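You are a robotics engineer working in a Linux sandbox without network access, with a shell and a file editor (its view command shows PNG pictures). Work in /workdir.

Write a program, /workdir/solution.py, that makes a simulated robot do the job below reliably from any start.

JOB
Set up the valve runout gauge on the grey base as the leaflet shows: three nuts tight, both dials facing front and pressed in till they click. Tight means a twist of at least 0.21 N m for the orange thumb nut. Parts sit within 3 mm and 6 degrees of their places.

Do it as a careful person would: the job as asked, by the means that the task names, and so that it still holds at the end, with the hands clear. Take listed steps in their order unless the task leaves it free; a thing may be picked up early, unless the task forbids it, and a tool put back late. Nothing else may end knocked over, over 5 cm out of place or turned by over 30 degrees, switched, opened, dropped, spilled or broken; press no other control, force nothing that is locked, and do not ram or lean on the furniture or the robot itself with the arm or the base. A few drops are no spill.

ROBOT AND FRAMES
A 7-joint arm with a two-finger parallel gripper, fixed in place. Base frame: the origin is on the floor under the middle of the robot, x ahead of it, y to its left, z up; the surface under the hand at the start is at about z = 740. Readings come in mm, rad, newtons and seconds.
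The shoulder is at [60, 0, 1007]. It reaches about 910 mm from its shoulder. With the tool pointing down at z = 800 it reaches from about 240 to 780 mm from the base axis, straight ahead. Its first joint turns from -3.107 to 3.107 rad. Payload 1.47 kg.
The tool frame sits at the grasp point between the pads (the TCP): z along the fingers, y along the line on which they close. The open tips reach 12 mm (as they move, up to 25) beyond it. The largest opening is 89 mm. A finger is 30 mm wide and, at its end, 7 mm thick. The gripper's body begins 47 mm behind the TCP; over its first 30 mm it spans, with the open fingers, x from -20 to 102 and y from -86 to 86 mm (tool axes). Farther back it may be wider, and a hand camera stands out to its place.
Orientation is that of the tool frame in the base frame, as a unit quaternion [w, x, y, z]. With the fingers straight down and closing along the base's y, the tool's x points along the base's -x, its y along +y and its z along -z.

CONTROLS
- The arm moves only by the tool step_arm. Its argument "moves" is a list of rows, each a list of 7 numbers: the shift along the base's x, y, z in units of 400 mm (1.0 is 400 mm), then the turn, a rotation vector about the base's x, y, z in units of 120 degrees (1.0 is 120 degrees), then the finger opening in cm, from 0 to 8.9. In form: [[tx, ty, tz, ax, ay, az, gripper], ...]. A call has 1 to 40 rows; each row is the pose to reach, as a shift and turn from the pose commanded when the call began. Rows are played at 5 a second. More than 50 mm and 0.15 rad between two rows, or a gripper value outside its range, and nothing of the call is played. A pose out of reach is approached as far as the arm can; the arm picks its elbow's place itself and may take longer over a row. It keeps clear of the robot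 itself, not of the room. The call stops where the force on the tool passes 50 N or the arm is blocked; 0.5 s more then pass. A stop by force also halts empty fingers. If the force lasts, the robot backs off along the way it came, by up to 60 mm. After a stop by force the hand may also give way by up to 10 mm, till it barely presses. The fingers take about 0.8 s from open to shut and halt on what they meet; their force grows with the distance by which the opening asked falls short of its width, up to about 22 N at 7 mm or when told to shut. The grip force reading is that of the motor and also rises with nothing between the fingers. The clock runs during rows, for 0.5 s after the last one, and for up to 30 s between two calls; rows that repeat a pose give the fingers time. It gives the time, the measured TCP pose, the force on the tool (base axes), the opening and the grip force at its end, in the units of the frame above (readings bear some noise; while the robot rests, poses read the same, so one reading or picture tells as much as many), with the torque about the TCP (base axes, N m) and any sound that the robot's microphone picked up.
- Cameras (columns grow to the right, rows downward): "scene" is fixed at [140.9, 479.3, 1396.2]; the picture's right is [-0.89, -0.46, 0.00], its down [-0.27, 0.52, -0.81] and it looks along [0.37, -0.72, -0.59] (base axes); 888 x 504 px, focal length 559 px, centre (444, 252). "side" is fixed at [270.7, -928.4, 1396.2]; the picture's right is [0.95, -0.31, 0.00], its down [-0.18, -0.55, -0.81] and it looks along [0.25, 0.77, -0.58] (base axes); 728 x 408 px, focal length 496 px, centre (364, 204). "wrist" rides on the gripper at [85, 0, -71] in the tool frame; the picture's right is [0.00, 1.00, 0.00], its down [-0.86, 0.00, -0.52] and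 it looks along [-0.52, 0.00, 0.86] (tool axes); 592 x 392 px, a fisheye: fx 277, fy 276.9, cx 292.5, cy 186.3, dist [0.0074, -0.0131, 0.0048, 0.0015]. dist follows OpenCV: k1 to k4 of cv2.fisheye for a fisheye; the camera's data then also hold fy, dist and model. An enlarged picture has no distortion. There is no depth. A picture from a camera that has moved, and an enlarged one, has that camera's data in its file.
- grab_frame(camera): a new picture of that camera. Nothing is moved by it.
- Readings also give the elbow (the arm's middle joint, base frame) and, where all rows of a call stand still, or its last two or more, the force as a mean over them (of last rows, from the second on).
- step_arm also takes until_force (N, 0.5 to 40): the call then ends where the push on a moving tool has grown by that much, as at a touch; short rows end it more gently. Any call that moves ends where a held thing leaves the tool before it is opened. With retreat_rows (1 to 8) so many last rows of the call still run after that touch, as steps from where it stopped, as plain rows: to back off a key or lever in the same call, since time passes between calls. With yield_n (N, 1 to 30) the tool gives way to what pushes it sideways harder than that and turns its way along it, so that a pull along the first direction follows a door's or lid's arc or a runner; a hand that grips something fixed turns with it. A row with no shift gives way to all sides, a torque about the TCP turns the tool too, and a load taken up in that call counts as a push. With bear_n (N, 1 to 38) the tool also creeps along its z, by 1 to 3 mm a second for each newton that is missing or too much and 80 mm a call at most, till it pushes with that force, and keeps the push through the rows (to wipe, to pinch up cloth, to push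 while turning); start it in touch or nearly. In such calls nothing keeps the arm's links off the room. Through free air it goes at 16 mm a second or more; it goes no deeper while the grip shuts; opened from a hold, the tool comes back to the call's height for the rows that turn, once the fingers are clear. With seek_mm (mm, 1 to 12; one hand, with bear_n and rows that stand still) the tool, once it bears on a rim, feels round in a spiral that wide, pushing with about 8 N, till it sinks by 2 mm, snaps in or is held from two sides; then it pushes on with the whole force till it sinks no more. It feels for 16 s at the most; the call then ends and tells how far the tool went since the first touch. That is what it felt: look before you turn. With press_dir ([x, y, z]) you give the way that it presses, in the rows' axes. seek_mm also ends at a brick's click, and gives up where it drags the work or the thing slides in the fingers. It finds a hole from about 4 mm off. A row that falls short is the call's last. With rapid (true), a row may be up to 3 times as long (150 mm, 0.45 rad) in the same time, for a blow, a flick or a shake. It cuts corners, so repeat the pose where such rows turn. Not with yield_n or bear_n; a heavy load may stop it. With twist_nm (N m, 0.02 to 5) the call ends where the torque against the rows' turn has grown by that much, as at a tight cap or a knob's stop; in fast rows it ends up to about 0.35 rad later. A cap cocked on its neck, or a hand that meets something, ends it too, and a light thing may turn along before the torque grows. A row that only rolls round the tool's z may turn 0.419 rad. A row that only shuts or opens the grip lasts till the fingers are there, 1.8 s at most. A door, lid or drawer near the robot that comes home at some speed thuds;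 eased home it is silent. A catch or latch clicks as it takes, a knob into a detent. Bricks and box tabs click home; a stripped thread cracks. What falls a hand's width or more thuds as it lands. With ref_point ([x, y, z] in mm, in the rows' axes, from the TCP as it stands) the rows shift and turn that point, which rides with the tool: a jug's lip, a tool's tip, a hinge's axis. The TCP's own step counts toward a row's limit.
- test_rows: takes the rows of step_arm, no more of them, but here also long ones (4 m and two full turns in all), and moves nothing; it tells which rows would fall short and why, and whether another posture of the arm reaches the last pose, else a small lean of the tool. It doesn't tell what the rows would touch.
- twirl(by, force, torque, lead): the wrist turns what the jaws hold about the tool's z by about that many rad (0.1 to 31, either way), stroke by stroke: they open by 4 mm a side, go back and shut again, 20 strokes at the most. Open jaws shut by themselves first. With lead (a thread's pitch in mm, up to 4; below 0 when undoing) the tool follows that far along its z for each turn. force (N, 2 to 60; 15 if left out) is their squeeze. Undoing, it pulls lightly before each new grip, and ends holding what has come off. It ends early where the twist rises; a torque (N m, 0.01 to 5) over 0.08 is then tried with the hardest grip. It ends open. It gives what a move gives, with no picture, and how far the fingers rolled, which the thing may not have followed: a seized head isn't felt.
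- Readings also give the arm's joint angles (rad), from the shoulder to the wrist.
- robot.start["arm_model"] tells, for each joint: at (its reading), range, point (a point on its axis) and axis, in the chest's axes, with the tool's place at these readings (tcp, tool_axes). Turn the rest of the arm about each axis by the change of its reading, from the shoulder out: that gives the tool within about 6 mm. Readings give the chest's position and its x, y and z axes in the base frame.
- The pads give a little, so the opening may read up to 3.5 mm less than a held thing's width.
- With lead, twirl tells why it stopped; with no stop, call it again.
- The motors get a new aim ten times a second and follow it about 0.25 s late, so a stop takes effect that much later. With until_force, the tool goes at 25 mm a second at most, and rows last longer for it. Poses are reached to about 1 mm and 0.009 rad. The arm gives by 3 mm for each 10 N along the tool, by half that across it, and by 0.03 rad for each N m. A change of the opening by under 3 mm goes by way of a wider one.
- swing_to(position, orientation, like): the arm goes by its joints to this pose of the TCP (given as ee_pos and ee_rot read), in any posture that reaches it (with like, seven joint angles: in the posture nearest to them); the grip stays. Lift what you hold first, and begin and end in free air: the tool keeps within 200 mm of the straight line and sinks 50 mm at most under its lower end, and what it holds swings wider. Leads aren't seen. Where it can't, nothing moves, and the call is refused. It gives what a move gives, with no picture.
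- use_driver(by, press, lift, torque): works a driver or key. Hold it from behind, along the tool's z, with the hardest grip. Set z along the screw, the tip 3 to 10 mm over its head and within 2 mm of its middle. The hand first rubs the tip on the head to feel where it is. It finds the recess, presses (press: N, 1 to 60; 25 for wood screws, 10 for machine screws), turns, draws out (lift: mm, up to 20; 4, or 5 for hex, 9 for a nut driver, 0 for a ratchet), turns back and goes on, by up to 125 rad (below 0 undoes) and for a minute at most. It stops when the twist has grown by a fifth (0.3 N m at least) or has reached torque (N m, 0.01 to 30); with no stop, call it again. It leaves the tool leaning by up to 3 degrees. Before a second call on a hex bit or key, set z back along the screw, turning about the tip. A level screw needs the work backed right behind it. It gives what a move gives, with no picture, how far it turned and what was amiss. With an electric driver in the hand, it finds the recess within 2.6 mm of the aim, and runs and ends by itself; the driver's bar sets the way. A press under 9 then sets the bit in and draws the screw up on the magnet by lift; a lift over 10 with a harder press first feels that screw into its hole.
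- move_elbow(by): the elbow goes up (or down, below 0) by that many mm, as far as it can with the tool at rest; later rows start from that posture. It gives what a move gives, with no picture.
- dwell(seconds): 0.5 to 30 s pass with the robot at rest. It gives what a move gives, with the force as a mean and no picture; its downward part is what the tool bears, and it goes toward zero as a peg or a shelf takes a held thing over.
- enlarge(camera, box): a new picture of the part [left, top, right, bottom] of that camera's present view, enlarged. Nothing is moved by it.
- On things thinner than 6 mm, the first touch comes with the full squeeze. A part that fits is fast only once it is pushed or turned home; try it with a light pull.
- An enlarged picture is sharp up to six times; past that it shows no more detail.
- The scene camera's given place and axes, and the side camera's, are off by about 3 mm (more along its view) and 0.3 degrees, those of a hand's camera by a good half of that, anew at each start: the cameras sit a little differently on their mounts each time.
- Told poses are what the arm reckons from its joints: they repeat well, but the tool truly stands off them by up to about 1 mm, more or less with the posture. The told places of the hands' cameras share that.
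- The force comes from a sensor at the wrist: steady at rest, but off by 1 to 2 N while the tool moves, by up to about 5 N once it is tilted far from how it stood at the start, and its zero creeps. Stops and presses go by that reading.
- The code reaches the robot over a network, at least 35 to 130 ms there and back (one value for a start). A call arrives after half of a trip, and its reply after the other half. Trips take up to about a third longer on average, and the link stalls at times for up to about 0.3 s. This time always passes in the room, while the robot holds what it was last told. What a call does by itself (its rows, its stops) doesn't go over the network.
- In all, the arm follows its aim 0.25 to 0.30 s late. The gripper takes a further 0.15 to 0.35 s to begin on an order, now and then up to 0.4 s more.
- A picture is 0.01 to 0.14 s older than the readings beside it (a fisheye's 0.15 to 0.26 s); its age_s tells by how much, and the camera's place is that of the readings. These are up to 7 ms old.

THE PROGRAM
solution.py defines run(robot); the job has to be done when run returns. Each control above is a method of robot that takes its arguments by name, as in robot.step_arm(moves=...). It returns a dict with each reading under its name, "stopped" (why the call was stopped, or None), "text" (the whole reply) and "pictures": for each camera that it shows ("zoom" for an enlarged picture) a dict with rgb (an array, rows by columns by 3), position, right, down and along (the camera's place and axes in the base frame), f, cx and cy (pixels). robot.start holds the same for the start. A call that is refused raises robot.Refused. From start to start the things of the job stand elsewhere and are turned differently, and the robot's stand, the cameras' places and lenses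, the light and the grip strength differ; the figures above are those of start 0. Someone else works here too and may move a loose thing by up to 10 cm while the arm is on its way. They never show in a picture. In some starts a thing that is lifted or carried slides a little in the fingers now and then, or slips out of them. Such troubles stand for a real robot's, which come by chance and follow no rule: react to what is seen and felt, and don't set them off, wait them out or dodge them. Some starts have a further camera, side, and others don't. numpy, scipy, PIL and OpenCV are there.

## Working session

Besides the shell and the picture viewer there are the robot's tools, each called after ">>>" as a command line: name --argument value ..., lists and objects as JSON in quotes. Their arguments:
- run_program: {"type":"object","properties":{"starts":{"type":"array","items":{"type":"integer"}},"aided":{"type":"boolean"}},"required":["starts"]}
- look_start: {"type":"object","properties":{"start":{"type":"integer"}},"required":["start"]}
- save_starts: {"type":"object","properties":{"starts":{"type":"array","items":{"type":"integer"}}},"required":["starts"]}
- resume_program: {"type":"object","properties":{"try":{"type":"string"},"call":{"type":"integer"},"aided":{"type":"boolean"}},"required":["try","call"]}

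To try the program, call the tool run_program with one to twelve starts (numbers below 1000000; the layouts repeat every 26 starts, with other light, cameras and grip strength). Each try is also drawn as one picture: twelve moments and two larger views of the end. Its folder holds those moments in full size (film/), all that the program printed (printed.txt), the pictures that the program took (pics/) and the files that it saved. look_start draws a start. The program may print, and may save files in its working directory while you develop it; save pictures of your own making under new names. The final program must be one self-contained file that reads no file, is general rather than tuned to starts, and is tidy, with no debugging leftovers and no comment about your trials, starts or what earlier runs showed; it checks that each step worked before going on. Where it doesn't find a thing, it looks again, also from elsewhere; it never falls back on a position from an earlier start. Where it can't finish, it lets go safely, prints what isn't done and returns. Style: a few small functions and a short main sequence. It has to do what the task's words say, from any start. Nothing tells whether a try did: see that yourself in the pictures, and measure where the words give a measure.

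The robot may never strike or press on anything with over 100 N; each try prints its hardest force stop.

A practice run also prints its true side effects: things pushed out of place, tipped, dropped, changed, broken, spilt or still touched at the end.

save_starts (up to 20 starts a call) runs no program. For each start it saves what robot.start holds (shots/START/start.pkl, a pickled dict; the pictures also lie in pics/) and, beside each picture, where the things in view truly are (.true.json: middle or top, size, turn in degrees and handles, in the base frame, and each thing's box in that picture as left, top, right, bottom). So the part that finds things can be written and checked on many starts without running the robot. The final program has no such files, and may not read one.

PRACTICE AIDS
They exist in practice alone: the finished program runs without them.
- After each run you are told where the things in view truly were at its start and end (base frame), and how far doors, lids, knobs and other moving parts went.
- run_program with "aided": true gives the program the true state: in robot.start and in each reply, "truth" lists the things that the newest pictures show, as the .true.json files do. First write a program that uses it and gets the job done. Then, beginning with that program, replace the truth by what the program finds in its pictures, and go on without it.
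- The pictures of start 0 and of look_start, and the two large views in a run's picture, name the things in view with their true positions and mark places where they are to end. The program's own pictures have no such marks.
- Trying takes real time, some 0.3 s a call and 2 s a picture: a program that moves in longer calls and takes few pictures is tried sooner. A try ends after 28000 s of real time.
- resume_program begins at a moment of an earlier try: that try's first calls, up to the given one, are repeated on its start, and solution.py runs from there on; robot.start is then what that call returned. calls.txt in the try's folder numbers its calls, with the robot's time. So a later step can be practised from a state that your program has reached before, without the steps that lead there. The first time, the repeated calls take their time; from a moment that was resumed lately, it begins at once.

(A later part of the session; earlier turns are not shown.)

>>> run_program --starts '[78,79,80,81,82,83,84,85,87,88,89,90]' --aided true

```text
start 78: the program ran to its end; ended at 2199 s after 779 calls; force stops 0; side effects: none; picture: runs/022_start78/film.png
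truly, at the start (base frame, mm): blue vee block middle [526.0, -251.0, 755.0], turned 14.0 degrees; blue vee block middle [597.0, 39.0, 755.0], turned -56.0 degrees; red end stop middle [450.0, 134.0, 759.0], turned 141.0 degrees; master valve middle [735.0, -9.0, 765.0], turned -97.0 degrees; yellow roller arm middle [503.0, -162.0, 751.0], turned -33.0 degrees; tall black spacer middle [828.0, -417.0, 773.0], turned 65.0 degrees; green dial arm middle [403.0, -201.0, 747.0], turned -47.0 degrees; short brass spacer middle [578.0, -369.0, 766.0], turned 35.0 degrees; green dial arm middle [660.0, 3.0, 747.0], turned -173.0 degrees; dial indicator middle [573.0, -311.0, 749.0], turned -142.0 degrees; dial indicator middle [419.0, -304.0, 749.0], turned -66.0 degrees; orange thumb nut middle [737.0, -376.0, 748.0], turned -145.0 degrees; orange thumb nut middle [619.0, -441.0, 748.0], turned 99.0 degrees; orange thumb nut middle [631.0, -538.0, 748.0], turned 80.0 degrees; green stem seal middle [473.0, 185.0, 746.0], turned 90.0 degrees; spring retainer middle [528.0, 182.0, 745.0], turned 90.0 degrees
truly, at the end (base frame, mm): blue vee block middle [678.0, -176.0, 771.0], turned 90.0 degrees; blue vee block middle [678.0, -256.0, 771.0], turned 90.0 degrees; red end stop middle [678.0, -290.0, 775.0], turned 90.0 degrees; master valve middle [678.0, -214.0, 782.0], turned -90.0 degrees; yellow roller arm middle [648.0, -199.0, 797.0], turned -90.0 degrees; tall black spacer middle [726.0, -149.0, 789.0], turned -29.0 degrees; green dial arm middle [712.0, -229.0, 815.0], turned -91.0 degrees; short brass spacer middle [726.0, -229.0, 782.0], turned -176.0 degrees; green dial arm middle [712.0, -149.0, 829.0], turned -90.0 degrees; dial indicator middle [679.0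, -150.0, 845.0], turned -90.0 degrees; dial indicator middle [679.0, -229.0, 831.0], turned -89.0 degrees; orange thumb nut middle [632.0, -199.0, 812.0], turned -50.0 degrees; orange thumb nut middle [726.0, -230.0, 830.0], turned 66.0 degrees; orange thumb nut middle [726.0, -149.0, 844.0], turned 62.0 degrees; leaflet middle [891.0, -147.0, 873.0], turned -90.0 degrees; valve rest middle [735.0, -6.0, 753.0], turned -97.0 degrees

start 79: the program ran to its end; ended at 1888 s after 650 calls; force stops 0; side effects: none; picture: runs/022_start79/film.png
truly, at the start (base frame, mm): blue vee block middle [565.0, 183.0, 755.0], turned 47.0 degrees; blue vee block middle [422.0, -60.0, 755.0], turned -80.0 degrees; red end stop middle [484.0, 155.0, 759.0], turned 66.0 degrees; master valve middle [653.0, 122.0, 765.0], turned -107.0 degrees; yellow roller arm middle [805.0, 207.0, 751.0], turned -152.0 degrees; tall black spacer middle [582.0, -380.0, 773.0], turned 173.0 degrees; green dial arm middle [509.0, 66.0, 747.0], turned 155.0 degrees; short brass spacer middle [540.0, -432.0, 766.0], turned -33.0 degrees; green dial arm middle [473.0, -189.0, 747.0], turned 66.0 degrees; dial indicator middle [767.0, -408.0, 749.0], turned 143.0 degrees; dial indicator middle [559.0, -45.0, 749.0], turned -179.0 degrees; orange thumb nut middle [555.0, -152.0, 748.0], turned -129.0 degrees; orange thumb nut middle [559.0, -227.0, 748.0], turned 59.0 degrees; orange thumb nut middle [666.0, -267.0, 748.0], turned 78.0 degrees; green stem seal middle [473.0, 285.0, 746.0], turned 90.0 degrees; spring retainer middle [528.0, 282.0, 745.0], turned 90.0 degrees
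truly, at the end (base frame, mm): blue vee block middle [678.0, -156.0, 771.0], turned -90.0 degrees; blue vee block middle [678.0, -76.0, 771.0], turned -90.0 degrees; red end stop middle [678.0, -191.0, 775.0], turned -90.0 degrees; master valve middle [678.0, -114.0, 782.0], turned -90.0 degrees; yellow roller arm middle [648.0, -99.0, 797.0], turned -90.0 degrees; tall black spacer middle [726.0, -49.0, 789.0], turned -37.0 degrees; green dial arm middle [712.0, -130.0, 815.0], turned -90.0 degrees; short brass spacer middle [726.0, -130.0, 782.0], turned -94.0 degrees; green dial arm middle [712.0, -49.0, 829.0], turned -90.0 degrees; dial indicator middle [679.0, -49.0, 845.0], turned -90.0 degrees; dial indicator middle [679.0, -130.0, 831.0], turned -90.0 degrees; orange thumb nut middle [632.0, -99.0, 812.0], turned -135.0 degrees; orange thumb nut middle [726.0, -130.0, 830.0], turned 41.0 degrees; orange thumb nut middle [726.0, -49.0, 844.0], turned -113.0 degrees; valve rest middle [625.0, 140.0, 753.0], turned -120.0 degrees; leaflet middle [890.0, -132.0, 873.0], turned -91.0 degrees

start 80: the program ran to its end; ended at 2839 s after 766 calls; force stops 0; side effects: none; picture: runs/022_start80/film.png
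truly, at the start (base frame, mm): blue vee block middle [420.0, -168.0, 755.0], turned 57.0 degrees; blue vee block middle [529.0, -48.0, 755.0], turned -33.0 degrees; red end stop middle [552.0, 205.0, 759.0], turned -89.0 degrees; master valve middle [631.0, 151.0, 765.0], turned -101.0 degrees; yellow roller arm middle [666.0, 266.0, 751.0], turned 93.0 degrees; tall black spacer middle [804.0, -289.0, 773.0], turned 40.0 degrees; green dial arm middle [560.0, 65.0, 747.0], turned -17.0 degrees; short brass spacer middle [543.0, -110.0, 766.0], turned -141.0 degrees; green dial arm middle [706.0, 166.0, 747.0], turned 19.0 degrees; dial indicator middle [506.0, 73.0, 749.0], turned 108.0 degrees; dial indicator middle [618.0, -407.0, 749.0], turned 148.0 degrees; orange thumb nut middle [715.0, -187.0, 748.0], turned -10.0 degrees; orange thumb nut middle [577.0, -264.0, 748.0], turned 163.0 degrees; orange thumb nut middle [662.0, -310.0, 748.0], turned -174.0 degrees; green stem seal middle [473.0, 335.0, 746.0], turned 90.0 degrees; spring retainer middle [528.0, 332.0, 745.0], turned 90.0 degrees
truly, at the end (base frame, mm): blue vee block middle [678.0, -26.0, 771.0], turned 90.0 degrees; blue vee block middle [678.0, -106.0, 771.0], turned -90.0 degrees; red end stop middle [678.0, -140.0, 775.0], turned -90.0 degrees; master valve middle [678.0, -63.0, 782.0], turned -90.0 degrees; yellow roller arm middle [648.0, -49.0, 797.0], turned -90.0 degrees; tall black spacer middle [727.0, 1.0, 789.0], turned 40.0 degrees; green dial arm middle [711.0, 1.0, 829.0], turned -90.0 degrees; short brass spacer middle [726.0, -80.0, 782.0], turned -145.0 degrees; green dial arm middle [712.0, -79.0, 815.0], turned -91.0 degrees; dial indicator middle [678.0, 1.0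, 845.0], turned -90.0 degrees; dial indicator middle [679.0, -79.0, 831.0], turned -90.0 degrees; orange thumb nut middle [726.0, 1.0, 844.0], turned 108.0 degrees; orange thumb nut middle [632.0, -49.0, 812.0], turned 147.0 degrees; orange thumb nut middle [726.0, -80.0, 830.0], turned 166.0 degrees; leaflet middle [885.0, -40.0, 873.0], turned -92.0 degrees; valve rest middle [639.0, 186.0, 753.0], turned -111.0 degrees
  return _methods._mean(a, axis=axis, dtype=dtype,
  ret = ret.dtype.type(ret / rcount)

start 81: the program ran to its end; ended at 1380 s after 418 calls; force stops 0; side effects: none; picture: runs/022_start81/film.png
truly, at the start (base frame, mm): blue vee block middle [480.0, 4.0, 755.0], turned 73.0 degrees; blue vee block middle [562.0, -23.0, 755.0], turned -40.0 degrees; red end stop middle [492.0, 80.0, 759.0], turned -124.0 degrees; master valve middle [699.0, 245.0, 751.0], turned 118.0 degrees; yellow roller arm middle [342.0, 106.0, 751.0], turned 174.0 degrees; tall black spacer middle [547.0, -318.0, 773.0], turned -74.0 degrees; green dial arm middle [520.0, -260.0, 747.0], turned -80.0 degrees; short brass spacer middle [561.0, -373.0, 766.0], turned -124.0 degrees; green dial arm middle [416.0, -86.0, 747.0], turned 71.0 degrees; dial indicator middle [430.0, -250.0, 749.0], turned 50.0 degrees; dial indicator middle [563.0, -117.0, 749.0], turned 38.0 degrees; orange thumb nut middle [738.0, -251.0, 748.0], turned 119.0 degrees; orange thumb nut middle [628.0, -370.0, 748.0], turned -86.0 degrees; orange thumb nut middle [729.0, -387.0, 748.0], turned 96.0 degrees; dial holder middle [465.0, -358.0, 763.0], turned -114.0 degrees; small ring gauge middle [473.0, -465.0, 748.0], turned 90.0 degrees
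truly, at the end (base frame, mm): blue vee block middle [678.0, -156.0, 771.0], turned 90.0 degrees; blue vee block middle [678.0, -75.0, 771.0], turned 90.0 degrees; red end stop middle [678.0, -190.0, 775.0], turned 90.0 degrees; master valve middle [678.0, -114.0, 782.0], turned -90.0 degrees; yellow roller arm middle [648.0, -99.0, 797.0], turned -90.0 degrees; tall black spacer middle [727.0, -49.0, 789.0], turned 76.0 degrees; green dial arm middle [712.0, -130.0, 815.0], turned -90.0 degrees; short brass spacer middle [727.0, -130.0, 782.0], turned -123.0 degrees; green dial arm middle [712.0, -48.0, 829.0], turned -91.0 degrees; dial indicator middle [679.0, -48.0, 845.0], turned -90.0 degrees; dial indicator middle [679.0, -130.0, 831.0], turned -90.0 degrees; orange thumb nut middle [726.0, -130.0, 830.0], turned 137.0 degrees; orange thumb nut middle [632.0, -99.0, 812.0], turned -64.0 degrees; orange thumb nut middle [726.0, -49.0, 844.0], turned -64.0 degrees; valve rest middle [703.0, 90.0, 753.0], turned -90.0 degrees; leaflet middle [880.0, -178.0, 873.0], turned -89.0 degrees

start 82: the program ran to its end; ended at 1654 s after 528 calls; force stops 0; side effects: none; picture: runs/022_start82/film.png
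truly, at the start (base frame, mm): blue vee block middle [506.0, 23.0, 755.0], turned -106.0 degrees; blue vee block middle [367.0, 34.0, 755.0], turned 72.0 degrees; red end stop middle [452.0, -55.0, 759.0], turned 93.0 degrees; master valve middle [851.0, 175.0, 751.0], turned 14.0 degrees; yellow roller arm middle [603.0, 120.0, 751.0], turned 10.0 degrees; tall black spacer middle [451.0, 19.0, 773.0], turned -60.0 degrees; green dial arm middle [524.0, -184.0, 747.0], turned -89.0 degrees; short brass spacer middle [611.0, 29.0, 766.0], turned -38.0 degrees; green dial arm middle [507.0, 170.0, 747.0], turned -51.0 degrees; dial indicator middle [539.0, -84.0, 749.0], turned 54.0 degrees; dial indicator middle [419.0, -143.0, 749.0], turned -146.0 degrees; orange thumb nut middle [722.0, -253.0, 748.0], turned -66.0 degrees; orange thumb nut middle [656.0, -321.0, 748.0], turned -24.0 degrees; orange thumb nut middle [728.0, -353.0, 748.0], turned 90.0 degrees; valve rest middle [703.0, 90.0, 753.0], turned -90.0 degrees; spring retainer middle [528.0, 282.0, 745.0], turned 90.0 degrees
truly, at the end (base frame, mm): blue vee block middle [678.0, -76.0, 771.0], turned -90.0 degrees; blue vee block middle [678.0, -155.0, 771.0], turned -90.0 degrees; red end stop middle [678.0, -190.0, 775.0], turned -90.0 degrees; master valve middle [678.0, -113.0, 782.0], turned -90.0 degrees; yellow roller arm middle [648.0, -98.0, 797.0], turned -90.0 degrees; tall black spacer middle [726.0, -49.0, 789.0], turned -180.0 degrees; green dial arm middle [712.0, -49.0, 829.0], turned -91.0 degrees; short brass spacer middle [726.0, -130.0, 782.0], turned -36.0 degrees; green dial arm middle [712.0, -130.0, 815.0], turned -90.0 degrees; dial indicator middle [679.0, -49.0,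 845.0], turned -90.0 degrees; dial indicator middle [679.0, -129.0, 831.0], turned -90.0 degrees; orange thumb nut middle [726.0, -130.0, 830.0], turned -87.0 degrees; orange thumb nut middle [632.0, -99.0, 812.0], turned -42.0 degrees; orange thumb nut middle [726.0, -49.0, 844.0], turned -61.0 degrees; leaflet middle [875.0, -149.0, 873.0], turned -91.0 degrees; valve rest middle [703.0, 90.0, 753.0], turned -90.0 degrees

start 83: the program ran to its end; ended at 1667 s after 553 calls; force stops 0; side effects: none; picture: runs/022_start83/film.png
truly, at the start (base frame, mm): blue vee block middle [446.0, 250.0, 755.0], turned 57.0 degrees; blue vee block middle [479.0, -90.0, 755.0], turned -127.0 degrees; red end stop middle [618.0, 110.0, 759.0], turned 178.0 degrees; master valve middle [757.0, 309.0, 751.0], turned 93.0 degrees; yellow roller arm middle [547.0, 239.0, 751.0], turned -31.0 degrees; tall black spacer middle [402.0, -15.0, 773.0], turned -61.0 degrees; green dial arm middle [533.0, -158.0, 747.0], turned -121.0 degrees; short brass spacer middle [523.0, 0.0, 766.0], turned 4.0 degrees; green dial arm middle [483.0, 88.0, 747.0], turned 71.0 degrees; dial indicator middle [579.0, -305.0, 749.0], turned 10.0 degrees; dial indicator middle [421.0, -122.0, 749.0], turned -176.0 degrees; orange thumb nut middle [726.0, -214.0, 748.0], turned 118.0 degrees; orange thumb nut middle [728.0, -309.0, 748.0], turned 67.0 degrees; orange thumb nut middle [643.0, -207.0, 748.0], turned 64.0 degrees; green stem seal middle [473.0, 335.0, 746.0], turned 90.0 degrees
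truly, at the end (base frame, mm): blue vee block middle [678.0, -26.0, 771.0], turned -90.0 degrees; blue vee block middle [678.0, -105.0, 771.0], turned -90.0 degrees; red end stop middle [678.0, -140.0, 775.0], turned -90.0 degrees; master valve middle [678.0, -63.0, 782.0], turned -90.0 degrees; yellow roller arm middle [648.0, -49.0, 797.0], turned -90.0 degrees; tall black spacer middle [726.0, 1.0, 789.0], turned -60.0 degrees; green dial arm middle [712.0, -80.0, 815.0], turned -90.0 degrees; short brass spacer middle [727.0, -80.0, 782.0], turned 4.0 degrees; green dial arm middle [712.0, 1.0, 829.0], turned -90.0 degrees; dial indicator middle [784.0, 50.0, 771.0], turned -116.0 degrees; dial indicator middle [679.0, -80.0, 831.0], turned -90.0 degrees; orange thumb nut middle [726.0, -80.0, 830.0], turned 99.0 degrees; orange thumb nut middle [726.0, 1.0, 844.0], turned -91.0 degrees; orange thumb nut middle [632.0, -49.0, 812.0], turned 49.0 degrees; leaflet middle [877.0, -65.0, 873.0], turned -89.0 degrees; dial holder middle [524.0, -316.0, 763.0], turned -57.0 degrees
ution.py", line 1714, in advance
    if _S['lost'] > 1: log('MISHAP', m); raise RuntimeError('given up')
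                                         ^^^^^^^^^^^^^^^^^^^^^^^^^^^^^^
RuntimeError: given up

start 84: the program ran to its end; ended at 1250 s after 396 calls; force stops 0; side effects: none; picture: runs/022_start84/film.png
truly, at the start (base frame, mm): blue vee block middle [447.0, 150.0, 755.0], turned 178.0 degrees; blue vee block middle [572.0, -53.0, 755.0], turned 154.0 degrees; red end stop middle [597.0, 122.0, 759.0], turned -110.0 degrees; master valve middle [680.0, 169.0, 765.0], turned -74.0 degrees; yellow roller arm middle [557.0, 247.0, 751.0], turned -33.0 degrees; tall black spacer middle [473.0, 18.0, 773.0], turned 47.0 degrees; green dial arm middle [524.0, 120.0, 747.0], turned -23.0 degrees; short brass spacer middle [416.0, -150.0, 766.0], turned -104.0 degrees; green dial arm middle [551.0, -161.0, 747.0], turned 52.0 degrees; dial indicator middle [399.0, -225.0, 749.0], turned 117.0 degrees; dial indicator middle [403.0, -285.0, 749.0], turned -117.0 degrees; orange thumb nut middle [672.0, -217.0, 748.0], turned -152.0 degrees; orange thumb nut middle [577.0, -228.0, 748.0], turned 178.0 degrees; orange thumb nut middle [585.0, -293.0, 748.0], turned 106.0 degrees; green stem seal middle [473.0, 335.0, 746.0], turned 90.0 degrees; green stem seal middle [473.0, 390.0, 746.0], turned 90.0 degrees
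truly, at the end (base frame, mm): blue vee block middle [678.0, -106.0, 771.0], turned 90.0 degrees; blue vee block middle [678.0, -26.0, 771.0], turned -90.0 degrees; red end stop middle [678.0, -141.0, 775.0], turned 90.0 degrees; master valve middle [678.0, -64.0, 782.0], turned -90.0 degrees; yellow roller arm middle [648.0, -49.0, 797.0], turned -90.0 degrees; tall black spacer middle [726.0, 0.0, 789.0], turned 48.0 degrees; green dial arm middle [712.0, 1.0, 829.0], turned -91.0 degrees; short brass spacer middle [727.0, -80.0, 782.0], turned 46.0 degrees; green dial arm middle [712.0, -80.0, 815.0], turned -90.0 degrees; dial indicator middle [679.0, -81.0, 831.0], turned -90.0 degrees; dial indicator middle [679.0, 2.0, 845.0], turned -90.0 degrees; orange thumb nut middle [632.0, -49.0, 812.0], turned -169.0 degrees; orange thumb nut middle [726.0, -80.0, 830.0], turned 158.0 degrees; orange thumb nut middle [726.0, 1.0, 844.0], turned -76.0 degrees; valve rest middle [678.0, 172.0, 753.0], turned -74.0 degrees; leaflet middle [882.0, -99.0, 873.0], turned -92.0 degrees

start 85: the program ran to its end; ended at 1226 s after 367 calls; force stops 0; side effects: none; picture: runs/022_start85/film.png
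truly, at the start (base frame, mm): blue vee block middle [689.0, 201.0, 755.0], turned -7.0 degrees; blue vee block middle [569.0, -169.0, 755.0], turned 31.0 degrees; red end stop middle [363.0, -132.0, 759.0], turned 5.0 degrees; master valve middle [721.0, 92.0, 765.0], turned -76.0 degrees; yellow roller arm middle [545.0, -60.0, 751.0], turned -33.0 degrees; tall black spacer middle [732.0, -310.0, 773.0], turned -6.0 degrees; green dial arm middle [629.0, 68.0, 747.0], turned -20.0 degrees; short brass spacer middle [608.0, -398.0, 766.0], turned -74.0 degrees; green dial arm middle [537.0, 140.0, 747.0], turned 157.0 degrees; dial indicator middle [432.0, -376.0, 749.0], turned -11.0 degrees; dial indicator middle [561.0, -222.0, 756.0], turned 18.0 degrees; orange thumb nut middle [649.0, -246.0, 748.0], turned 99.0 degrees; orange thumb nut middle [681.0, -330.0, 748.0], turned 123.0 degrees; orange thumb nut middle [656.0, -411.0, 748.0], turned 173.0 degrees; green stem seal middle [473.0, 285.0, 746.0], turned 90.0 degrees; spring retainer middle [528.0, 282.0, 745.0], turned 90.0 degrees
truly, at the end (base frame, mm): blue vee block middle [678.0, -156.0, 771.0], turned -90.0 degrees; blue vee block middle [678.0, -75.0, 771.0], turned 90.0 degrees; red end stop middle [678.0, -190.0, 775.0], turned 90.0 degrees; master valve middle [678.0, -113.0, 782.0], turned -90.0 degrees; yellow roller arm middle [648.0, -99.0, 797.0], turned -90.0 degrees; tall black spacer middle [726.0, -49.0, 789.0], turned -6.0 degrees; green dial arm middle [712.0, -49.0, 829.0], turned -90.0 degrees; short brass spacer middle [727.0, -130.0, 782.0], turned 105.0 degrees; green dial arm middle [712.0, -130.0, 815.0], turned -90.0 degrees; dial indicator middle [679.0, -49.0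, 845.0], turned -90.0 degrees; dial indicator middle [679.0, -130.0, 831.0], turned -90.0 degrees; orange thumb nut middle [632.0, -99.0, 812.0], turned 53.0 degrees; orange thumb nut middle [726.0, -130.0, 830.0], turned 107.0 degrees; orange thumb nut middle [726.0, -49.0, 844.0], turned 13.0 degrees; valve rest middle [721.0, 95.0, 753.0], turned -76.0 degrees; leaflet middle [881.0, -105.0, 873.0], turned -92.0 degrees

start 87: the program ran to its end; ended at 2355 s after 894 calls; force stops 0; side effects: none; picture: runs/022_start87/film.png
truly, at the start (base frame, mm): blue vee block middle [471.0, 294.0, 755.0], turned 79.0 degrees; blue vee block middle [554.0, -153.0, 755.0], turned 21.0 degrees; red end stop middle [397.0, 7.0, 759.0], turned 143.0 degrees; master valve middle [661.0, 126.0, 765.0], turned -74.0 degrees; yellow roller arm middle [564.0, 228.0, 751.0], turned 179.0 degrees; tall black spacer middle [630.0, -327.0, 773.0], turned -76.0 degrees; green dial arm middle [326.0, 123.0, 747.0], turned 157.0 degrees; short brass spacer middle [513.0, -13.0, 766.0], turned -106.0 degrees; green dial arm middle [550.0, 67.0, 747.0], turned 141.0 degrees; dial indicator middle [450.0, -87.0, 749.0], turned -94.0 degrees; dial indicator middle [424.0, -225.0, 749.0], turned 15.0 degrees; orange thumb nut middle [616.0, -223.0, 748.0], turned 109.0 degrees; orange thumb nut middle [672.0, -243.0, 748.0], turned 90.0 degrees; orange thumb nut middle [700.0, -291.0, 748.0], turned -90.0 degrees; green stem seal middle [473.0, 335.0, 746.0], turned 90.0 degrees; green stem seal middle [473.0, 390.0, 746.0], turned 90.0 degrees
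truly, at the end (base frame, mm): blue vee block middle [678.0, -26.0, 771.0], turned 90.0 degrees; blue vee block middle [678.0, -106.0, 771.0], turned 90.0 degrees; red end stop middle [678.0, -141.0, 775.0], turned -90.0 degrees; master valve middle [678.0, -64.0, 782.0], turned -90.0 degrees; yellow roller arm middle [648.0, -49.0, 797.0], turned -90.0 degrees; tall black spacer middle [726.0, 1.0, 789.0], turned -76.0 degrees; green dial arm middle [712.0, 1.0, 829.0], turned -91.0 degrees; short brass spacer middle [727.0, -80.0, 782.0], turned -105.0 degrees; green dial arm middle [712.0, -80.0, 815.0], turned -90.0 degrees; dial indicator middle [679.0, 2.0, 845.0], turned -91.0 degrees; dial indicator middle [678.0, -80.0, 831.0], turned -89.0 degrees; orange thumb nut middle [632.0, -49.0, 812.0], turned 96.0 degrees; orange thumb nut middle [726.0, -80.0, 830.0], turned 70.0 degrees; orange thumb nut middle [726.0, 1.0, 844.0], turned -20.0 degrees; valve rest middle [661.0, 129.0, 753.0], turned -74.0 degrees; leaflet middle [884.0, -82.0, 873.0], turned -92.0 degrees

start 88: the program ran to its end; ended at 4178 s after 1596 calls; force stops 0; side effects: none; picture: runs/022_start88/film.png
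truly, at the start (base frame, mm): blue vee block middle [497.0, 242.0, 755.0], turned 122.0 degrees; blue vee block middle [783.0, 414.0, 755.0], turned -43.0 degrees; red end stop middle [378.0, 373.0, 759.0], turned 152.0 degrees; master valve middle [694.0, 307.0, 765.0], turned -61.0 degrees; yellow roller arm middle [606.0, 403.0, 751.0], turned 8.0 degrees; tall black spacer middle [737.0, -74.0, 773.0], turned -131.0 degrees; green dial arm middle [389.0, 150.0, 747.0], turned 128.0 degrees; short brass spacer middle [641.0, -160.0, 766.0], turned 50.0 degrees; green dial arm middle [388.0, 5.0, 747.0], turned -19.0 degrees; dial indicator middle [513.0, 145.0, 749.0], turned -9.0 degrees; dial indicator middle [764.0, -142.0, 749.0], turned -102.0 degrees; orange thumb nut middle [643.0, -67.0, 748.0], turned 67.0 degrees; orange thumb nut middle [563.0, -1.0, 748.0], turned 77.0 degrees; orange thumb nut middle [771.0, -213.0, 748.0], turned -8.0 degrees; dial holder middle [498.0, -125.0, 763.0], turned -90.0 degrees; valve rest middle [693.0, 310.0, 753.0], turned -61.0 degrees
truly, at the end (base frame, mm): blue vee block middle [678.0, 44.0, 771.0], turned 90.0 degrees; blue vee block middle [678.0, 124.0, 771.0], turned -90.0 degrees; red end stop middle [678.0, 10.0, 775.0], turned 90.0 degrees; master valve middle [678.0, 86.0, 782.0], turned -90.0 degrees; yellow roller arm middle [647.0, 102.0, 797.0], turned -90.0 degrees; tall black spacer middle [726.0, 151.0, 789.0], turned 168.0 degrees; green dial arm middle [711.0, 152.0, 829.0], turned -92.0 degrees; short brass spacer middle [726.0, 70.0, 782.0], turned -161.0 degrees; green dial arm middle [711.0, 70.0, 815.0], turned -90.0 degrees; dial indicator middle [678.0, 70.0, 831.0], turned -90.0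 degrees; dial indicator middle [668.0, -175.0, 756.0], turned -48.0 degrees; orange thumb nut middle [726.0, 70.0, 830.0], turned -92.0 degrees; orange thumb nut middle [632.0, 101.0, 812.0], turned 68.0 degrees; orange thumb nut middle [726.0, 151.0, 844.0], turned 116.0 degrees; red plug gauge middle [548.0, -284.0, 784.0], turned 90.0 degrees; dial holder middle [498.0, -125.0, 763.0], turned -90.0 degrees
Not fitted: dial (the grip failed).

start 89: the program ran to its end; ended at 1879 s after 602 calls; force stops 0; side effects: none; picture: runs/022_start89/film.png
truly, at the start (base frame, mm): blue vee block middle [627.0, 255.0, 755.0], turned 18.0 degrees; blue vee block middle [432.0, 91.0, 755.0], turned -40.0 degrees; red end stop middle [474.0, 395.0, 759.0], turned -73.0 degrees; master valve middle [687.0, 273.0, 765.0], turned -94.0 degrees; yellow roller arm middle [739.0, 285.0, 751.0], turned -175.0 degrees; tall black spacer middle [521.0, 171.0, 773.0], turned -159.0 degrees; green dial arm middle [495.0, 300.0, 747.0], turned 73.0 degrees; short brass spacer middle [561.0, -53.0, 766.0], turned 177.0 degrees; green dial arm middle [595.0, 436.0, 747.0], turned 92.0 degrees; dial indicator middle [848.0, -197.0, 749.0], turned -172.0 degrees; dial indicator middle [578.0, 185.0, 755.0], turned 69.0 degrees; orange thumb nut middle [708.0, -62.0, 748.0], turned -143.0 degrees; orange thumb nut middle [720.0, -147.0, 748.0], turned 70.0 degrees; orange thumb nut middle [790.0, -249.0, 748.0], turned -60.0 degrees
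truly, at the end (base frame, mm): blue vee block middle [678.0, 44.0, 771.0], turned -90.0 degrees; blue vee block middle [678.0, 124.0, 771.0], turned -90.0 degrees; red end stop middle [678.0, 10.0, 775.0], turned -90.0 degrees; master valve middle [678.0, 86.0, 782.0], turned -90.0 degrees; yellow roller arm middle [648.0, 102.0, 797.0], turned -90.0 degrees; tall black spacer middle [726.0, 152.0, 789.0], turned -38.0 degrees; green dial arm middle [711.0, 70.0, 815.0], turned -90.0 degrees; short brass spacer middle [727.0, 70.0, 782.0], turned -32.0 degrees; green dial arm middle [711.0, 151.0, 829.0], turned -90.0 degrees; dial indicator middle [678.0, 151.0, 845.0], turned -90.0 degrees; dial indicator middle [678.0, 70.0, 831.0], turned -90.0 degrees; orange thumb nut middle [726.0, 70.0, 830.0], turned 32.0 degrees; orange thumb nut middle [632.0, 101.0, 812.0], turned 85.0 degrees; orange thumb nut middle [726.0, 151.0, 844.0], turned 39.0 degrees; valve rest middle [667.0, 295.0, 753.0], turned -68.0 degrees; leaflet middle [889.0, 99.0, 873.0], turned -89.0 degrees

start 90: the program ran to its end; ended at 1395 s after 422 calls; force stops 0; side effects: none; picture: runs/022_start90/film.png
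truly, at the start (base frame, mm): blue vee block middle [492.0, -71.0, 755.0], turned 26.0 degrees; blue vee block middle [840.0, 254.0, 755.0], turned -31.0 degrees; red end stop middle [465.0, 257.0, 759.0], turned -134.0 degrees; master valve middle [655.0, 224.0, 765.0], turned -114.0 degrees; yellow roller arm middle [527.0, 160.0, 751.0], turned 59.0 degrees; tall black spacer middle [619.0, -343.0, 773.0], turned 159.0 degrees; green dial arm middle [477.0, 32.0, 747.0], turned 160.0 degrees; short brass spacer middle [408.0, 4.0, 766.0], turned 130.0 degrees; green dial arm middle [549.0, 42.0, 747.0], turned 155.0 degrees; dial indicator middle [568.0, -99.0, 749.0], turned 145.0 degrees; dial indicator middle [592.0, -57.0, 761.0], turned -82.0 degrees; orange thumb nut middle [748.0, -162.0, 748.0], turned -130.0 degrees; orange thumb nut middle [644.0, -157.0, 748.0], turned 75.0 degrees; orange thumb nut middle [598.0, -274.0, 748.0], turned 32.0 degrees; dial holder middle [498.0, -225.0, 763.0], turned -90.0 degrees
truly, at the end (base frame, mm): blue vee block middle [678.0, -56.0, 771.0], turned 90.0 degrees; blue vee block middle [678.0, 24.0, 771.0], turned 90.0 degrees; red end stop middle [678.0, -90.0, 775.0], turned -90.0 degrees; master valve middle [678.0, -13.0, 782.0], turned -90.0 degrees; yellow roller arm middle [648.0, 1.0, 797.0], turned -90.0 degrees; tall black spacer middle [726.0, 51.0, 789.0], turned 160.0 degrees; green dial arm middle [712.0, -30.0, 815.0], turned -90.0 degrees; short brass spacer middle [727.0, -30.0, 782.0], turned -108.0 degrees; green dial arm middle [711.0, 52.0, 829.0], turned -91.0 degrees; dial indicator middle [678.0, 52.0, 845.0], turned -90.0 degrees; dial indicator middle [679.0, -30.0, 831.0],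 turned -90.0 degrees; orange thumb nut middle [726.0, 51.0, 844.0], turned 129.0 degrees; orange thumb nut middle [726.0, -30.0, 830.0], turned 54.0 degrees; orange thumb nut middle [632.0, 1.0, 812.0], turned 49.0 degrees; valve rest middle [656.0, 227.0, 753.0], turned -114.0 degrees; leaflet middle [888.0, -66.0, 873.0], turned -91.0 degrees
```

```bash
cd /workdir; ls; ls dev src; wc -l src/*.py; ls -d */ | head -50
```

```text
dev
pics
runs
shots
solution.py
src
start0
dev:
brief.py
build.py
crops.py
data.py
draw.py
dv.py
held.pkl
hubs.pkl
ld.py
lib0.py
lib1.py
m_dev.py
m_gather.py
mk_held.py
mkscenes.py
mont.py
opt.py
scenes.pkl
shapes0.py
shown.py
src_016
src_018
src_021
sub.py
t_c.py
t_cal.py
t_cal2.py
t_cal3.py
t_clut.py
t_col.py
t_conf.py
t_dbg.py
t_hand.py
t_held.py
t_held2.py
t_held3.py
t_hub.py
t_hub2.py
t_hub3.py
t_hub4.py
t_leaf.py
t_lies.py
t_mount.py
t_plan.py
t_room.py
t_search.py
t_show.py
t_show2.py
t_stuck.py
t_survey.py
t_survey2.py
t_tumble.py
t_v.py
t_valve.py
t_valve2.py
t_w.py
t_x.py
x_dragtest.py
x_drop.py
x_drop2.py

src:
a_geom.py
b_things.py
c_vision.py
c_wsearch.py
d_arm.py
e_plan.py
f_hand.py
g_survey.py
h_work.py
z_main.py
  170 src/a_geom.py
  119 src/b_things.py
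  139 src/c_vision.py
  228 src/c_wsearch.py
  124 src/d_arm.py
  274 src/e_plan.py
  138 src/f_hand.py
  124 src/g_survey.py
  308 src/h_work.py
   22 src/z_main.py
 1646 total
dev/
pics/
runs/
shots/
src/
start0/
```

```bash
cd /workdir; cat src/a_geom.py src/b_things.py
```

```text
"""Builds the valve runout gauge from the loose parts on the bench, in the leaflet's order.

Every thing is a union of convex solids. Its pose is found by fitting the solids' edges to
pictures of the hand camera, on the bench as well as in the hand. Lengths are in mm, poses
are 4 x 4 matrices in the robot's base frame.
"""
import collections
import contextlib
import functools
import itertools
import math
import re

import cv2
import numpy as np
from scipy.optimize import least_squares
from scipy.spatial import ConvexHull, cKDTree
from scipy.spatial.transform import Rotation

X, Y, Z = np.eye(3)
inv, norm = np.linalg.inv, np.linalg.norm


# ---------------------------------------------------------------- poses and shapes

def shift(*offset):
    T = np.eye(4)
    T[:3, 3] = np.hstack(offset)
    return T


def turn(axis, degrees):
    T = np.eye(4)
    T[:3, :3] = cv2.Rodrigues(np.asarray(axis, float) * math.radians(degrees))[0]
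    return T


def apply(T, points):
    return np.asarray(points, float) @ T[:3, :3].T + T[:3, 3]


def rotvec(T):
    return Rotation.from_matrix(T[:3, :3]).as_rotvec()


def nudged(T, delta):
    """T shifted by delta[:3] and turned about its own origin by the vector delta[3:]."""
    moved = shift(T[:3, 3] + delta[:3])
    moved[:3, :3] = cv2.Rodrigues(np.asarray(delta[3:], float))[0] @ T[:3, :3]
    return moved


def difference(A, B):
    """The delta that nudges B into A."""
    return np.r_[A[:3, 3] - B[:3, 3], rotvec(A @ inv(B))]


def box(xs, ys, zs, corner=0):
    """Corner points of a box whose upright edges may be rounded."""
    arc = np.radians(np.arange(0, 91, 15))
    outline = [(x - sx * corner * (1 - math.cos(a)), y - sy * corner * (1 - math.sin(a)))
               for x, sx in zip(xs, (-1, 1)) for y, sy in zip(ys, (-1, 1)) for a in arc]
    return np.array([(x, y, z) for x, y in outline for z in zs], float)


def slab(outline, ys):
    """Corner points of an outline in x and z that is drawn out along y."""
    return np.array([(x, y, z) for x, z in outline for y in ys], float)


def circle(centre, axis, radius, count=None):
    count = count or (16 if radius < 6 else 32)
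    angle = (np.arange(count) + 0.5) * 2 * np.pi / count
    u, v = np.roll(axis, 1), np.roll(axis, 2)
    return centre + radius * (1 + 3.3 / count ** 2) * (
        np.outer(np.cos(angle), u) + np.outer(np.sin(angle), v))


def rod(foot, axis, *profile):
    """Corner points of a turned piece, given as (height, radius) pairs."""
    count = 16 if max(r for _, r in profile) < 6 else 32
    return np.vstack([circle(np.add(foot, h * axis), axis, r, count) for h, r in profile])


def thinned(points, spacing):
    return points[np.unique((points / spacing).round(), axis=0, return_index=True)[1]]


class Shape:
    """Convex solids and circular marks (centre, normal, radius), sampled along their edges.

    stress tells how much each solid's edges count, where small solids tell the thing from others.
    glint is the width of the highlights on a shiny thing, which aren't edges.
    """

    def __init__(self, solids, marks=(), spacing=2.5, stress=itertools.repeat(1), glint=0.0):
        self.glint = glint
        self.hulls = [ConvexHull(points) for points in solids]
        self.planes = [np.unique(h.equations.round(5), axis=0) for h in self.hulls]
        self.corners = [h.points[h.vertices] for h in self.hulls]
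        rows = []
        for hull, factor in zip(self.hulls, stress):
            for a, b, n1, n2 in self.hull_edges(hull):
                count = max(1, round(norm(b - a) / spacing))
                weight, crease = factor * norm(b - a) / count / spacing, n1 @ n2 < 0.8
                rows += [np.r_[a + (b - a) * (k + 0.5) / count, (b - a) / norm(b - a), n1, n2,
                               weight, crease] for k in range(count)]
        rows = np.array(rows)
        rows = rows[sum(self.depth(p, rows[:, :3]) < 0.02 for p in self.planes) < 2]
        for centre, normal, radius in marks:
            points = circle(centre, normal, radius, 16)
            points = centre + (points - centre) * radius / norm(points[0] - centre)
            rows = np.vstack([rows] + [np.r_[p, np.cross(normal, p - centre) / radius, normal,
                                             normal, 1, 1] for p in points])
        self.points, self.tangents, self.left, self.right = np.split(rows[:, :12], 4, axis=1)
        self.weights, self.creases = rows[:, 12], rows[:, 13] > 0
        self.vertices = np.vstack(self.corners)
        self.centre = (self.vertices.min(0) + self.vertices.max(0)) / 2
        self.radius = norm(self.vertices - self.centre, axis=1).max()
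        faces = np.vstack([self.scatter(h.points[corners], 2 * spacing)
                           for h in self.hulls for corners in h.simplices])
        self.skin = np.vstack([thinned(self.points, spacing), thinned(faces, 2 * spacing)])

    @staticmethod
    def scatter(triangle, spacing):
        count = math.ceil(norm(triangle - np.roll(triangle, 1, 0), axis=1).max() / spacing)
        a, b = np.triu_indices(count + 1)
        return np.c_[a, b - a, count - b] @ triangle / count

    @staticmethod
    def hull_edges(hull):
        for i, near in enumerate(hull.neighbors):
            for j in near[near > i]:
                n1, n2 = hull.equations[i, :3], hull.equations[j, :3]
                if n1 @ n2 < 0.9999:
                    a, b = hull.points[np.intersect1d(hull.simplices[i], hull.simplices[j])]
                    yield a, b, n1, n2

    @staticmethod
    def depth(planes, points):
        return (points @ planes[:, :3].T + planes[:, 3]).max(1)

    def holds(self, points, margin=0.0):
        return np.any([self.depth(planes, points) < margin for planes in self.planes], axis=0)

    def near_sight(self, eye, points):
        rays = (points - eye) / norm(points - eye, axis=1, keepdims=True)
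        return (norm(self.centre - eye) ** 2 - (rays @ (self.centre - eye)) ** 2 < self.radius ** 2).any()

    def hides(self, eye, points, margin=-0.1):
        """Whether the shape, grown by margin, lies between eye and each point (own frame)."""
        hidden = np.zeros(len(points), bool)
        for planes in self.planes if self.near_sight(eye, points) else ():
            start = planes[:, :3] @ eye + planes[:, 3] - margin
            slope = (points - eye) @ planes[:, :3].T
            cut = -start / np.where(abs(slope) < 1e-9, 1e-9, slope)
            enter = np.where(slope < 0, cut, 0).max(1)
            leave = np.where(slope >= 0, cut, 1).min(1)
            hidden |= enter < leave
        return hidden

    def facing(self, eye):
        """Indices of the edge samples that are turned toward eye (own frame)."""
        sight = eye - self.points
        a, b = (sight * self.left).sum(1) > 0, (sight * self.right).sum(1) > 0
        return np.flatnonzero((a != b) | (a & self.creases))

    def outline(self, eye):
        shown = self.facing(eye)
        return shown[~self.hides(eye, self.points[shown])]


# ---------------------------------------------------------------- the things of the job

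def pin(x, y, bottom, top, radius, bevel=1.0):
    return rod((x, y, 0), Z, (bottom, radius), (top - bevel, radius), (top, radius - bevel))


def both_halves(outline, ys):
    return [slab([(side * x, z) for x, z in outline], ys) for side in (-1, 1)]


BENCH = 740.0
PLATE = np.vstack([box((-77 + i, 83 - i), (-134 + i, 66 - i), (-d, d - 16), 1.8 - i)
                   for i, d in ((0, 1.75), (0.23, 0.88), (0.88, 0.23), (1.75, 0))])
SHAPES = {
    "base": Shape(
        [PLATE, box((-70, -36), (-32.5, -13.5), (0, 29.7)),
         pin(-63, -23, 29.7, 44, 3), pin(-46, -23, 29.7, 59.5, 4),
         pin(48, 27, 0, 92, 4), pin(69, 27, 0, 83, 3),
         pin(48, -54, 0, 78, 4), pin(69, -54, 0, 69, 3)]
        + [pin(x, y, 0, 12, 3) for x in (-15, 15) for y in (0, -80, -115)]
        + [pin(x, y, 0, 2, 4.5, 0) for x in (-67, 73) for y in (-124, 56)],
        [((0, y, 0.3), Z, 5) for y in (0, -80, -115)]),
    "leaflet": Shape([apply(turn(Y, 29), box((0, 1.5), (-210, 210), (1, 304)))], spacing=5),
    "holder": Shape([box((-24, 24), (-60, 60), (0, 46), 1.5)],
                    [((0, y, z), Z, r) for y in (-34, 34) for z, r in ((46, 5.6), (45, 4.5))]),
    "rest": Shape([box((-14, 14), (-50, 50), (0, 12))]
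                  + [box(xs, ys, (12, 27)) for xs in ((-14, -4), (4, 14))
                     for ys in ((-48, -38), (32, 42))]),
    "vee": Shape(both_halves([(0, 0), (22, 0), (22, 30), (9, 30), (0, 21)], (-7, 7))),
    "stop": Shape([slab([(-22, 0), (22, 0), (22, 24), (10, 38), (-10, 38), (-22, 24)], (-7, 7)),
                   rod((0, 0, 26), Y, (-11.5, 4), (-10.5, 5), (10.5, 5), (11.5, 4))]),
    "valve": Shape([rod((0, 0, 0), Y, (-65, 3.5), (-60, 3.5)), rod((0, 0, 0), Y, (-60, 3.5), (47.5, 3.5)),
                    rod((0, 0, 0), Y, (47.5, 3.5), (55, 6.3)),
                    rod((0, 0, 0), Y, (55, 6.3), (61, 15), (62.6, 18), (63.6, 18), (65, 17))],
                   stress=(4, 0.6, 1.5, 1), glint=3),
    "roller": Shape([box((-25, 12), (-10, 10), (0, 18), 4.3),
                     box((11, 51), (5.6, 9.1), (6.8, 17)), box((11, 51), (-9.1, -5.6), (6.8, 17)),
                     rod((46, 0, 11), Y, (-4.9, 11), (4.9, 11))],
                    [((x, 0, z), n, r) for x, r in ((0, 4.5), (-17, 3.5))
                     for z, n in ((18, Z), (0, -Z))]),
    "nut": Shape([rod((0, 0, 0), Z, (0, 14), (16, 14))],
                 [((0, 0, 16), Z, 4.2), ((0, 0, 0), -Z, 4.2)]),
    "black": Shape([rod((0, 0, 0), Z, (0, 10), (66, 10))], [((0, 0, 66), Z, 6)]),
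    "brass": Shape([rod((0, 0, 0), Z, (0, 10), (52, 10))], [((0, 0, 52), Z, 6)]),
    "arm": Shape([box((-60, 30), (-11, 11), (0, 14), 7)],
                 [((x, 0, z), n, r) for x, r in ((0, 4.5), (21, 3.5)) for z, n in ((14, Z), (0, -Z))]
                 + [((-48, 0, 14), Z, 8), ((-48, 0, 14), Z, 6), ((-48, 0, 0), -Z, 4.5)]),
    "dial": Shape([rod((0, 0, 0), X, (-9, 20.3), (-8.3, 21), (-5, 21)),
                   rod((0, 0, 0), X, (-5, 19.2), (8.2, 19.2)),
                   rod((0, 0, 0), Z, (-25, 7), (-17, 7)), rod((0, 0, 0), Z, (19, 3), (29, 3)),
                   rod((0, 0, 0), Z, (-48.4, 2), (-44.8, 4), (-25, 4)),
                   rod((0, 0, 0), Z, (-61, 1), (-59, 2), (-48.4, 2))],
                  [((-9, 0, 0), -X, 19.3)], stress=(0.4, 0.4, 1.5, 3, 3, 2)),
}

# Ranges of hue, saturation and brightness, in a picture whose bench has BENCH_COLOUR.
BENCH_COLOUR = (0.62, 0.6, 0.5)
GREY, WOOD = ((-60, 300), (0, 0.13), (0.2, 9)), ((26, 38), (0.27, 0.62), (0.3, 9))
COLOURS = {
    "base": GREY, "leaflet": GREY, "holder": WOOD, "rest": WOOD, "dial": GREY,
    "vee": ((190, 245), (0.15, 1), (0.08, 9)), "arm": ((85, 160), (0.14, 1), (0.1, 9)),
    "stop": ((-15, 16), (0.33, 1), (0.15, 9)), "nut": ((15, 29), (0.42, 1), (0.3, 9)),
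    "roller": ((36, 54), (0.42, 1), (0.3, 9)), "brass": ((30, 62), (0.36, 1), (0.2, 9)),
    "black": ((-60, 300), (0, 0.45), (0, 0.48)), "valve": ((-60, 300), (0, 0.3), (0, 0.62))}

# The turns that leave a thing looking the same, and the ways it lies on the bench (usual first).
FLIPS = [np.eye(4), turn(Z, 180)]
SPINS = [turn(Z, angle) for angle in range(0, 360, 30)]
TWINS = {kind: [np.eye(4)] for kind in SHAPES}
TWINS.update(vee=FLIPS, stop=FLIPS, holder=FLIPS, valve=[turn(Y, a) for a in range(0, 360, 30)])
UP, ON_END, SIDES = np.eye(4), turn(Y, 90), [turn(X, 90), turn(X, -90)]
LYING = {kind: [UP] for kind in SHAPES}
LYING.update(
    vee=[UP, SIDES[0], ON_END, turn(X, 180)], stop=[UP, turn(X, 78), ON_END, turn(X, 180)],
    roller=[UP, *SIDES, turn(Y, 176)], arm=[UP, *SIDES, turn(X, 180)],
    valve=[turn(X, 6.5), turn(X, -90)],
    dial=[ON_END, turn(Y, -90), turn(X, 72), turn(X, -72), turn(Y, 103), turn(Y, -103)])
TUBES = ("nut", "black", "brass")
for name in TUBES:
    TWINS[name], LYING[name] = SPINS, [UP, ON_END]

# Where a thing lies or stands in its wooden keeper.
KEEPERS = {"valve": ("rest", [flip @ shift(0, y, 25) for flip in FLIPS for y in (-5, 0, 5)]),
           "dial": ("holder", [shift(0, y, 71) @ spin for y in (-34, 34) for spin in SPINS])}


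def laid(kind, lie, heading=0, spot=(0, 0)):
    """The pose of a thing that lies on the bench with its middle over spot."""
    T = turn(Z, heading) @ lie @ shift(-SHAPES[kind].centre)
    return shift(spot, BENCH - apply(T, SHAPES[kind].vertices)[:, 2].min()) @ T


class Thing:
    def __init__(self, kind, pose):
        self.kind, self.shape, self.pose, self.seated = kind, SHAPES[kind], pose, False

    @property
    def centre(self):
        return apply(self.pose, self.shape.centre)

    @property
    def skin(self):
        return apply(self.pose, self.shape.skin)

    def overlaps(self, other):
        return (norm(other.centre - self.centre) < 12
                or other.shape.holds(apply(inv(other.pose), self.skin), 1).mean() > 0.15)


# The seats in the leaflet's order: kind, place on the base, and how far the thing slides in.
SEATS = [
    ("stop", (0, -115, 0), 12), ("vee", (0, -80, 0), 12), ("vee", (0, 0, 0), 12),
    ("valve", (0, -38, 26), 10), ("roller", (-46, -23, 29.7), 30), ("nut", (-46, -23, 47.7), 12),
    ("black", (48, 27, 0), 92), ("brass", (48, -54, 0), 78),
    ("arm", (48, -54, 52), 26), ("arm", (48, 27, 66), 26),
    ("nut", (48, -54, 66), 12), ("nut", (48, 27, 80), 12),
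    ("dial", (0, -54, 91), 36), ("dial", (0, 27, 105), 36)]
```

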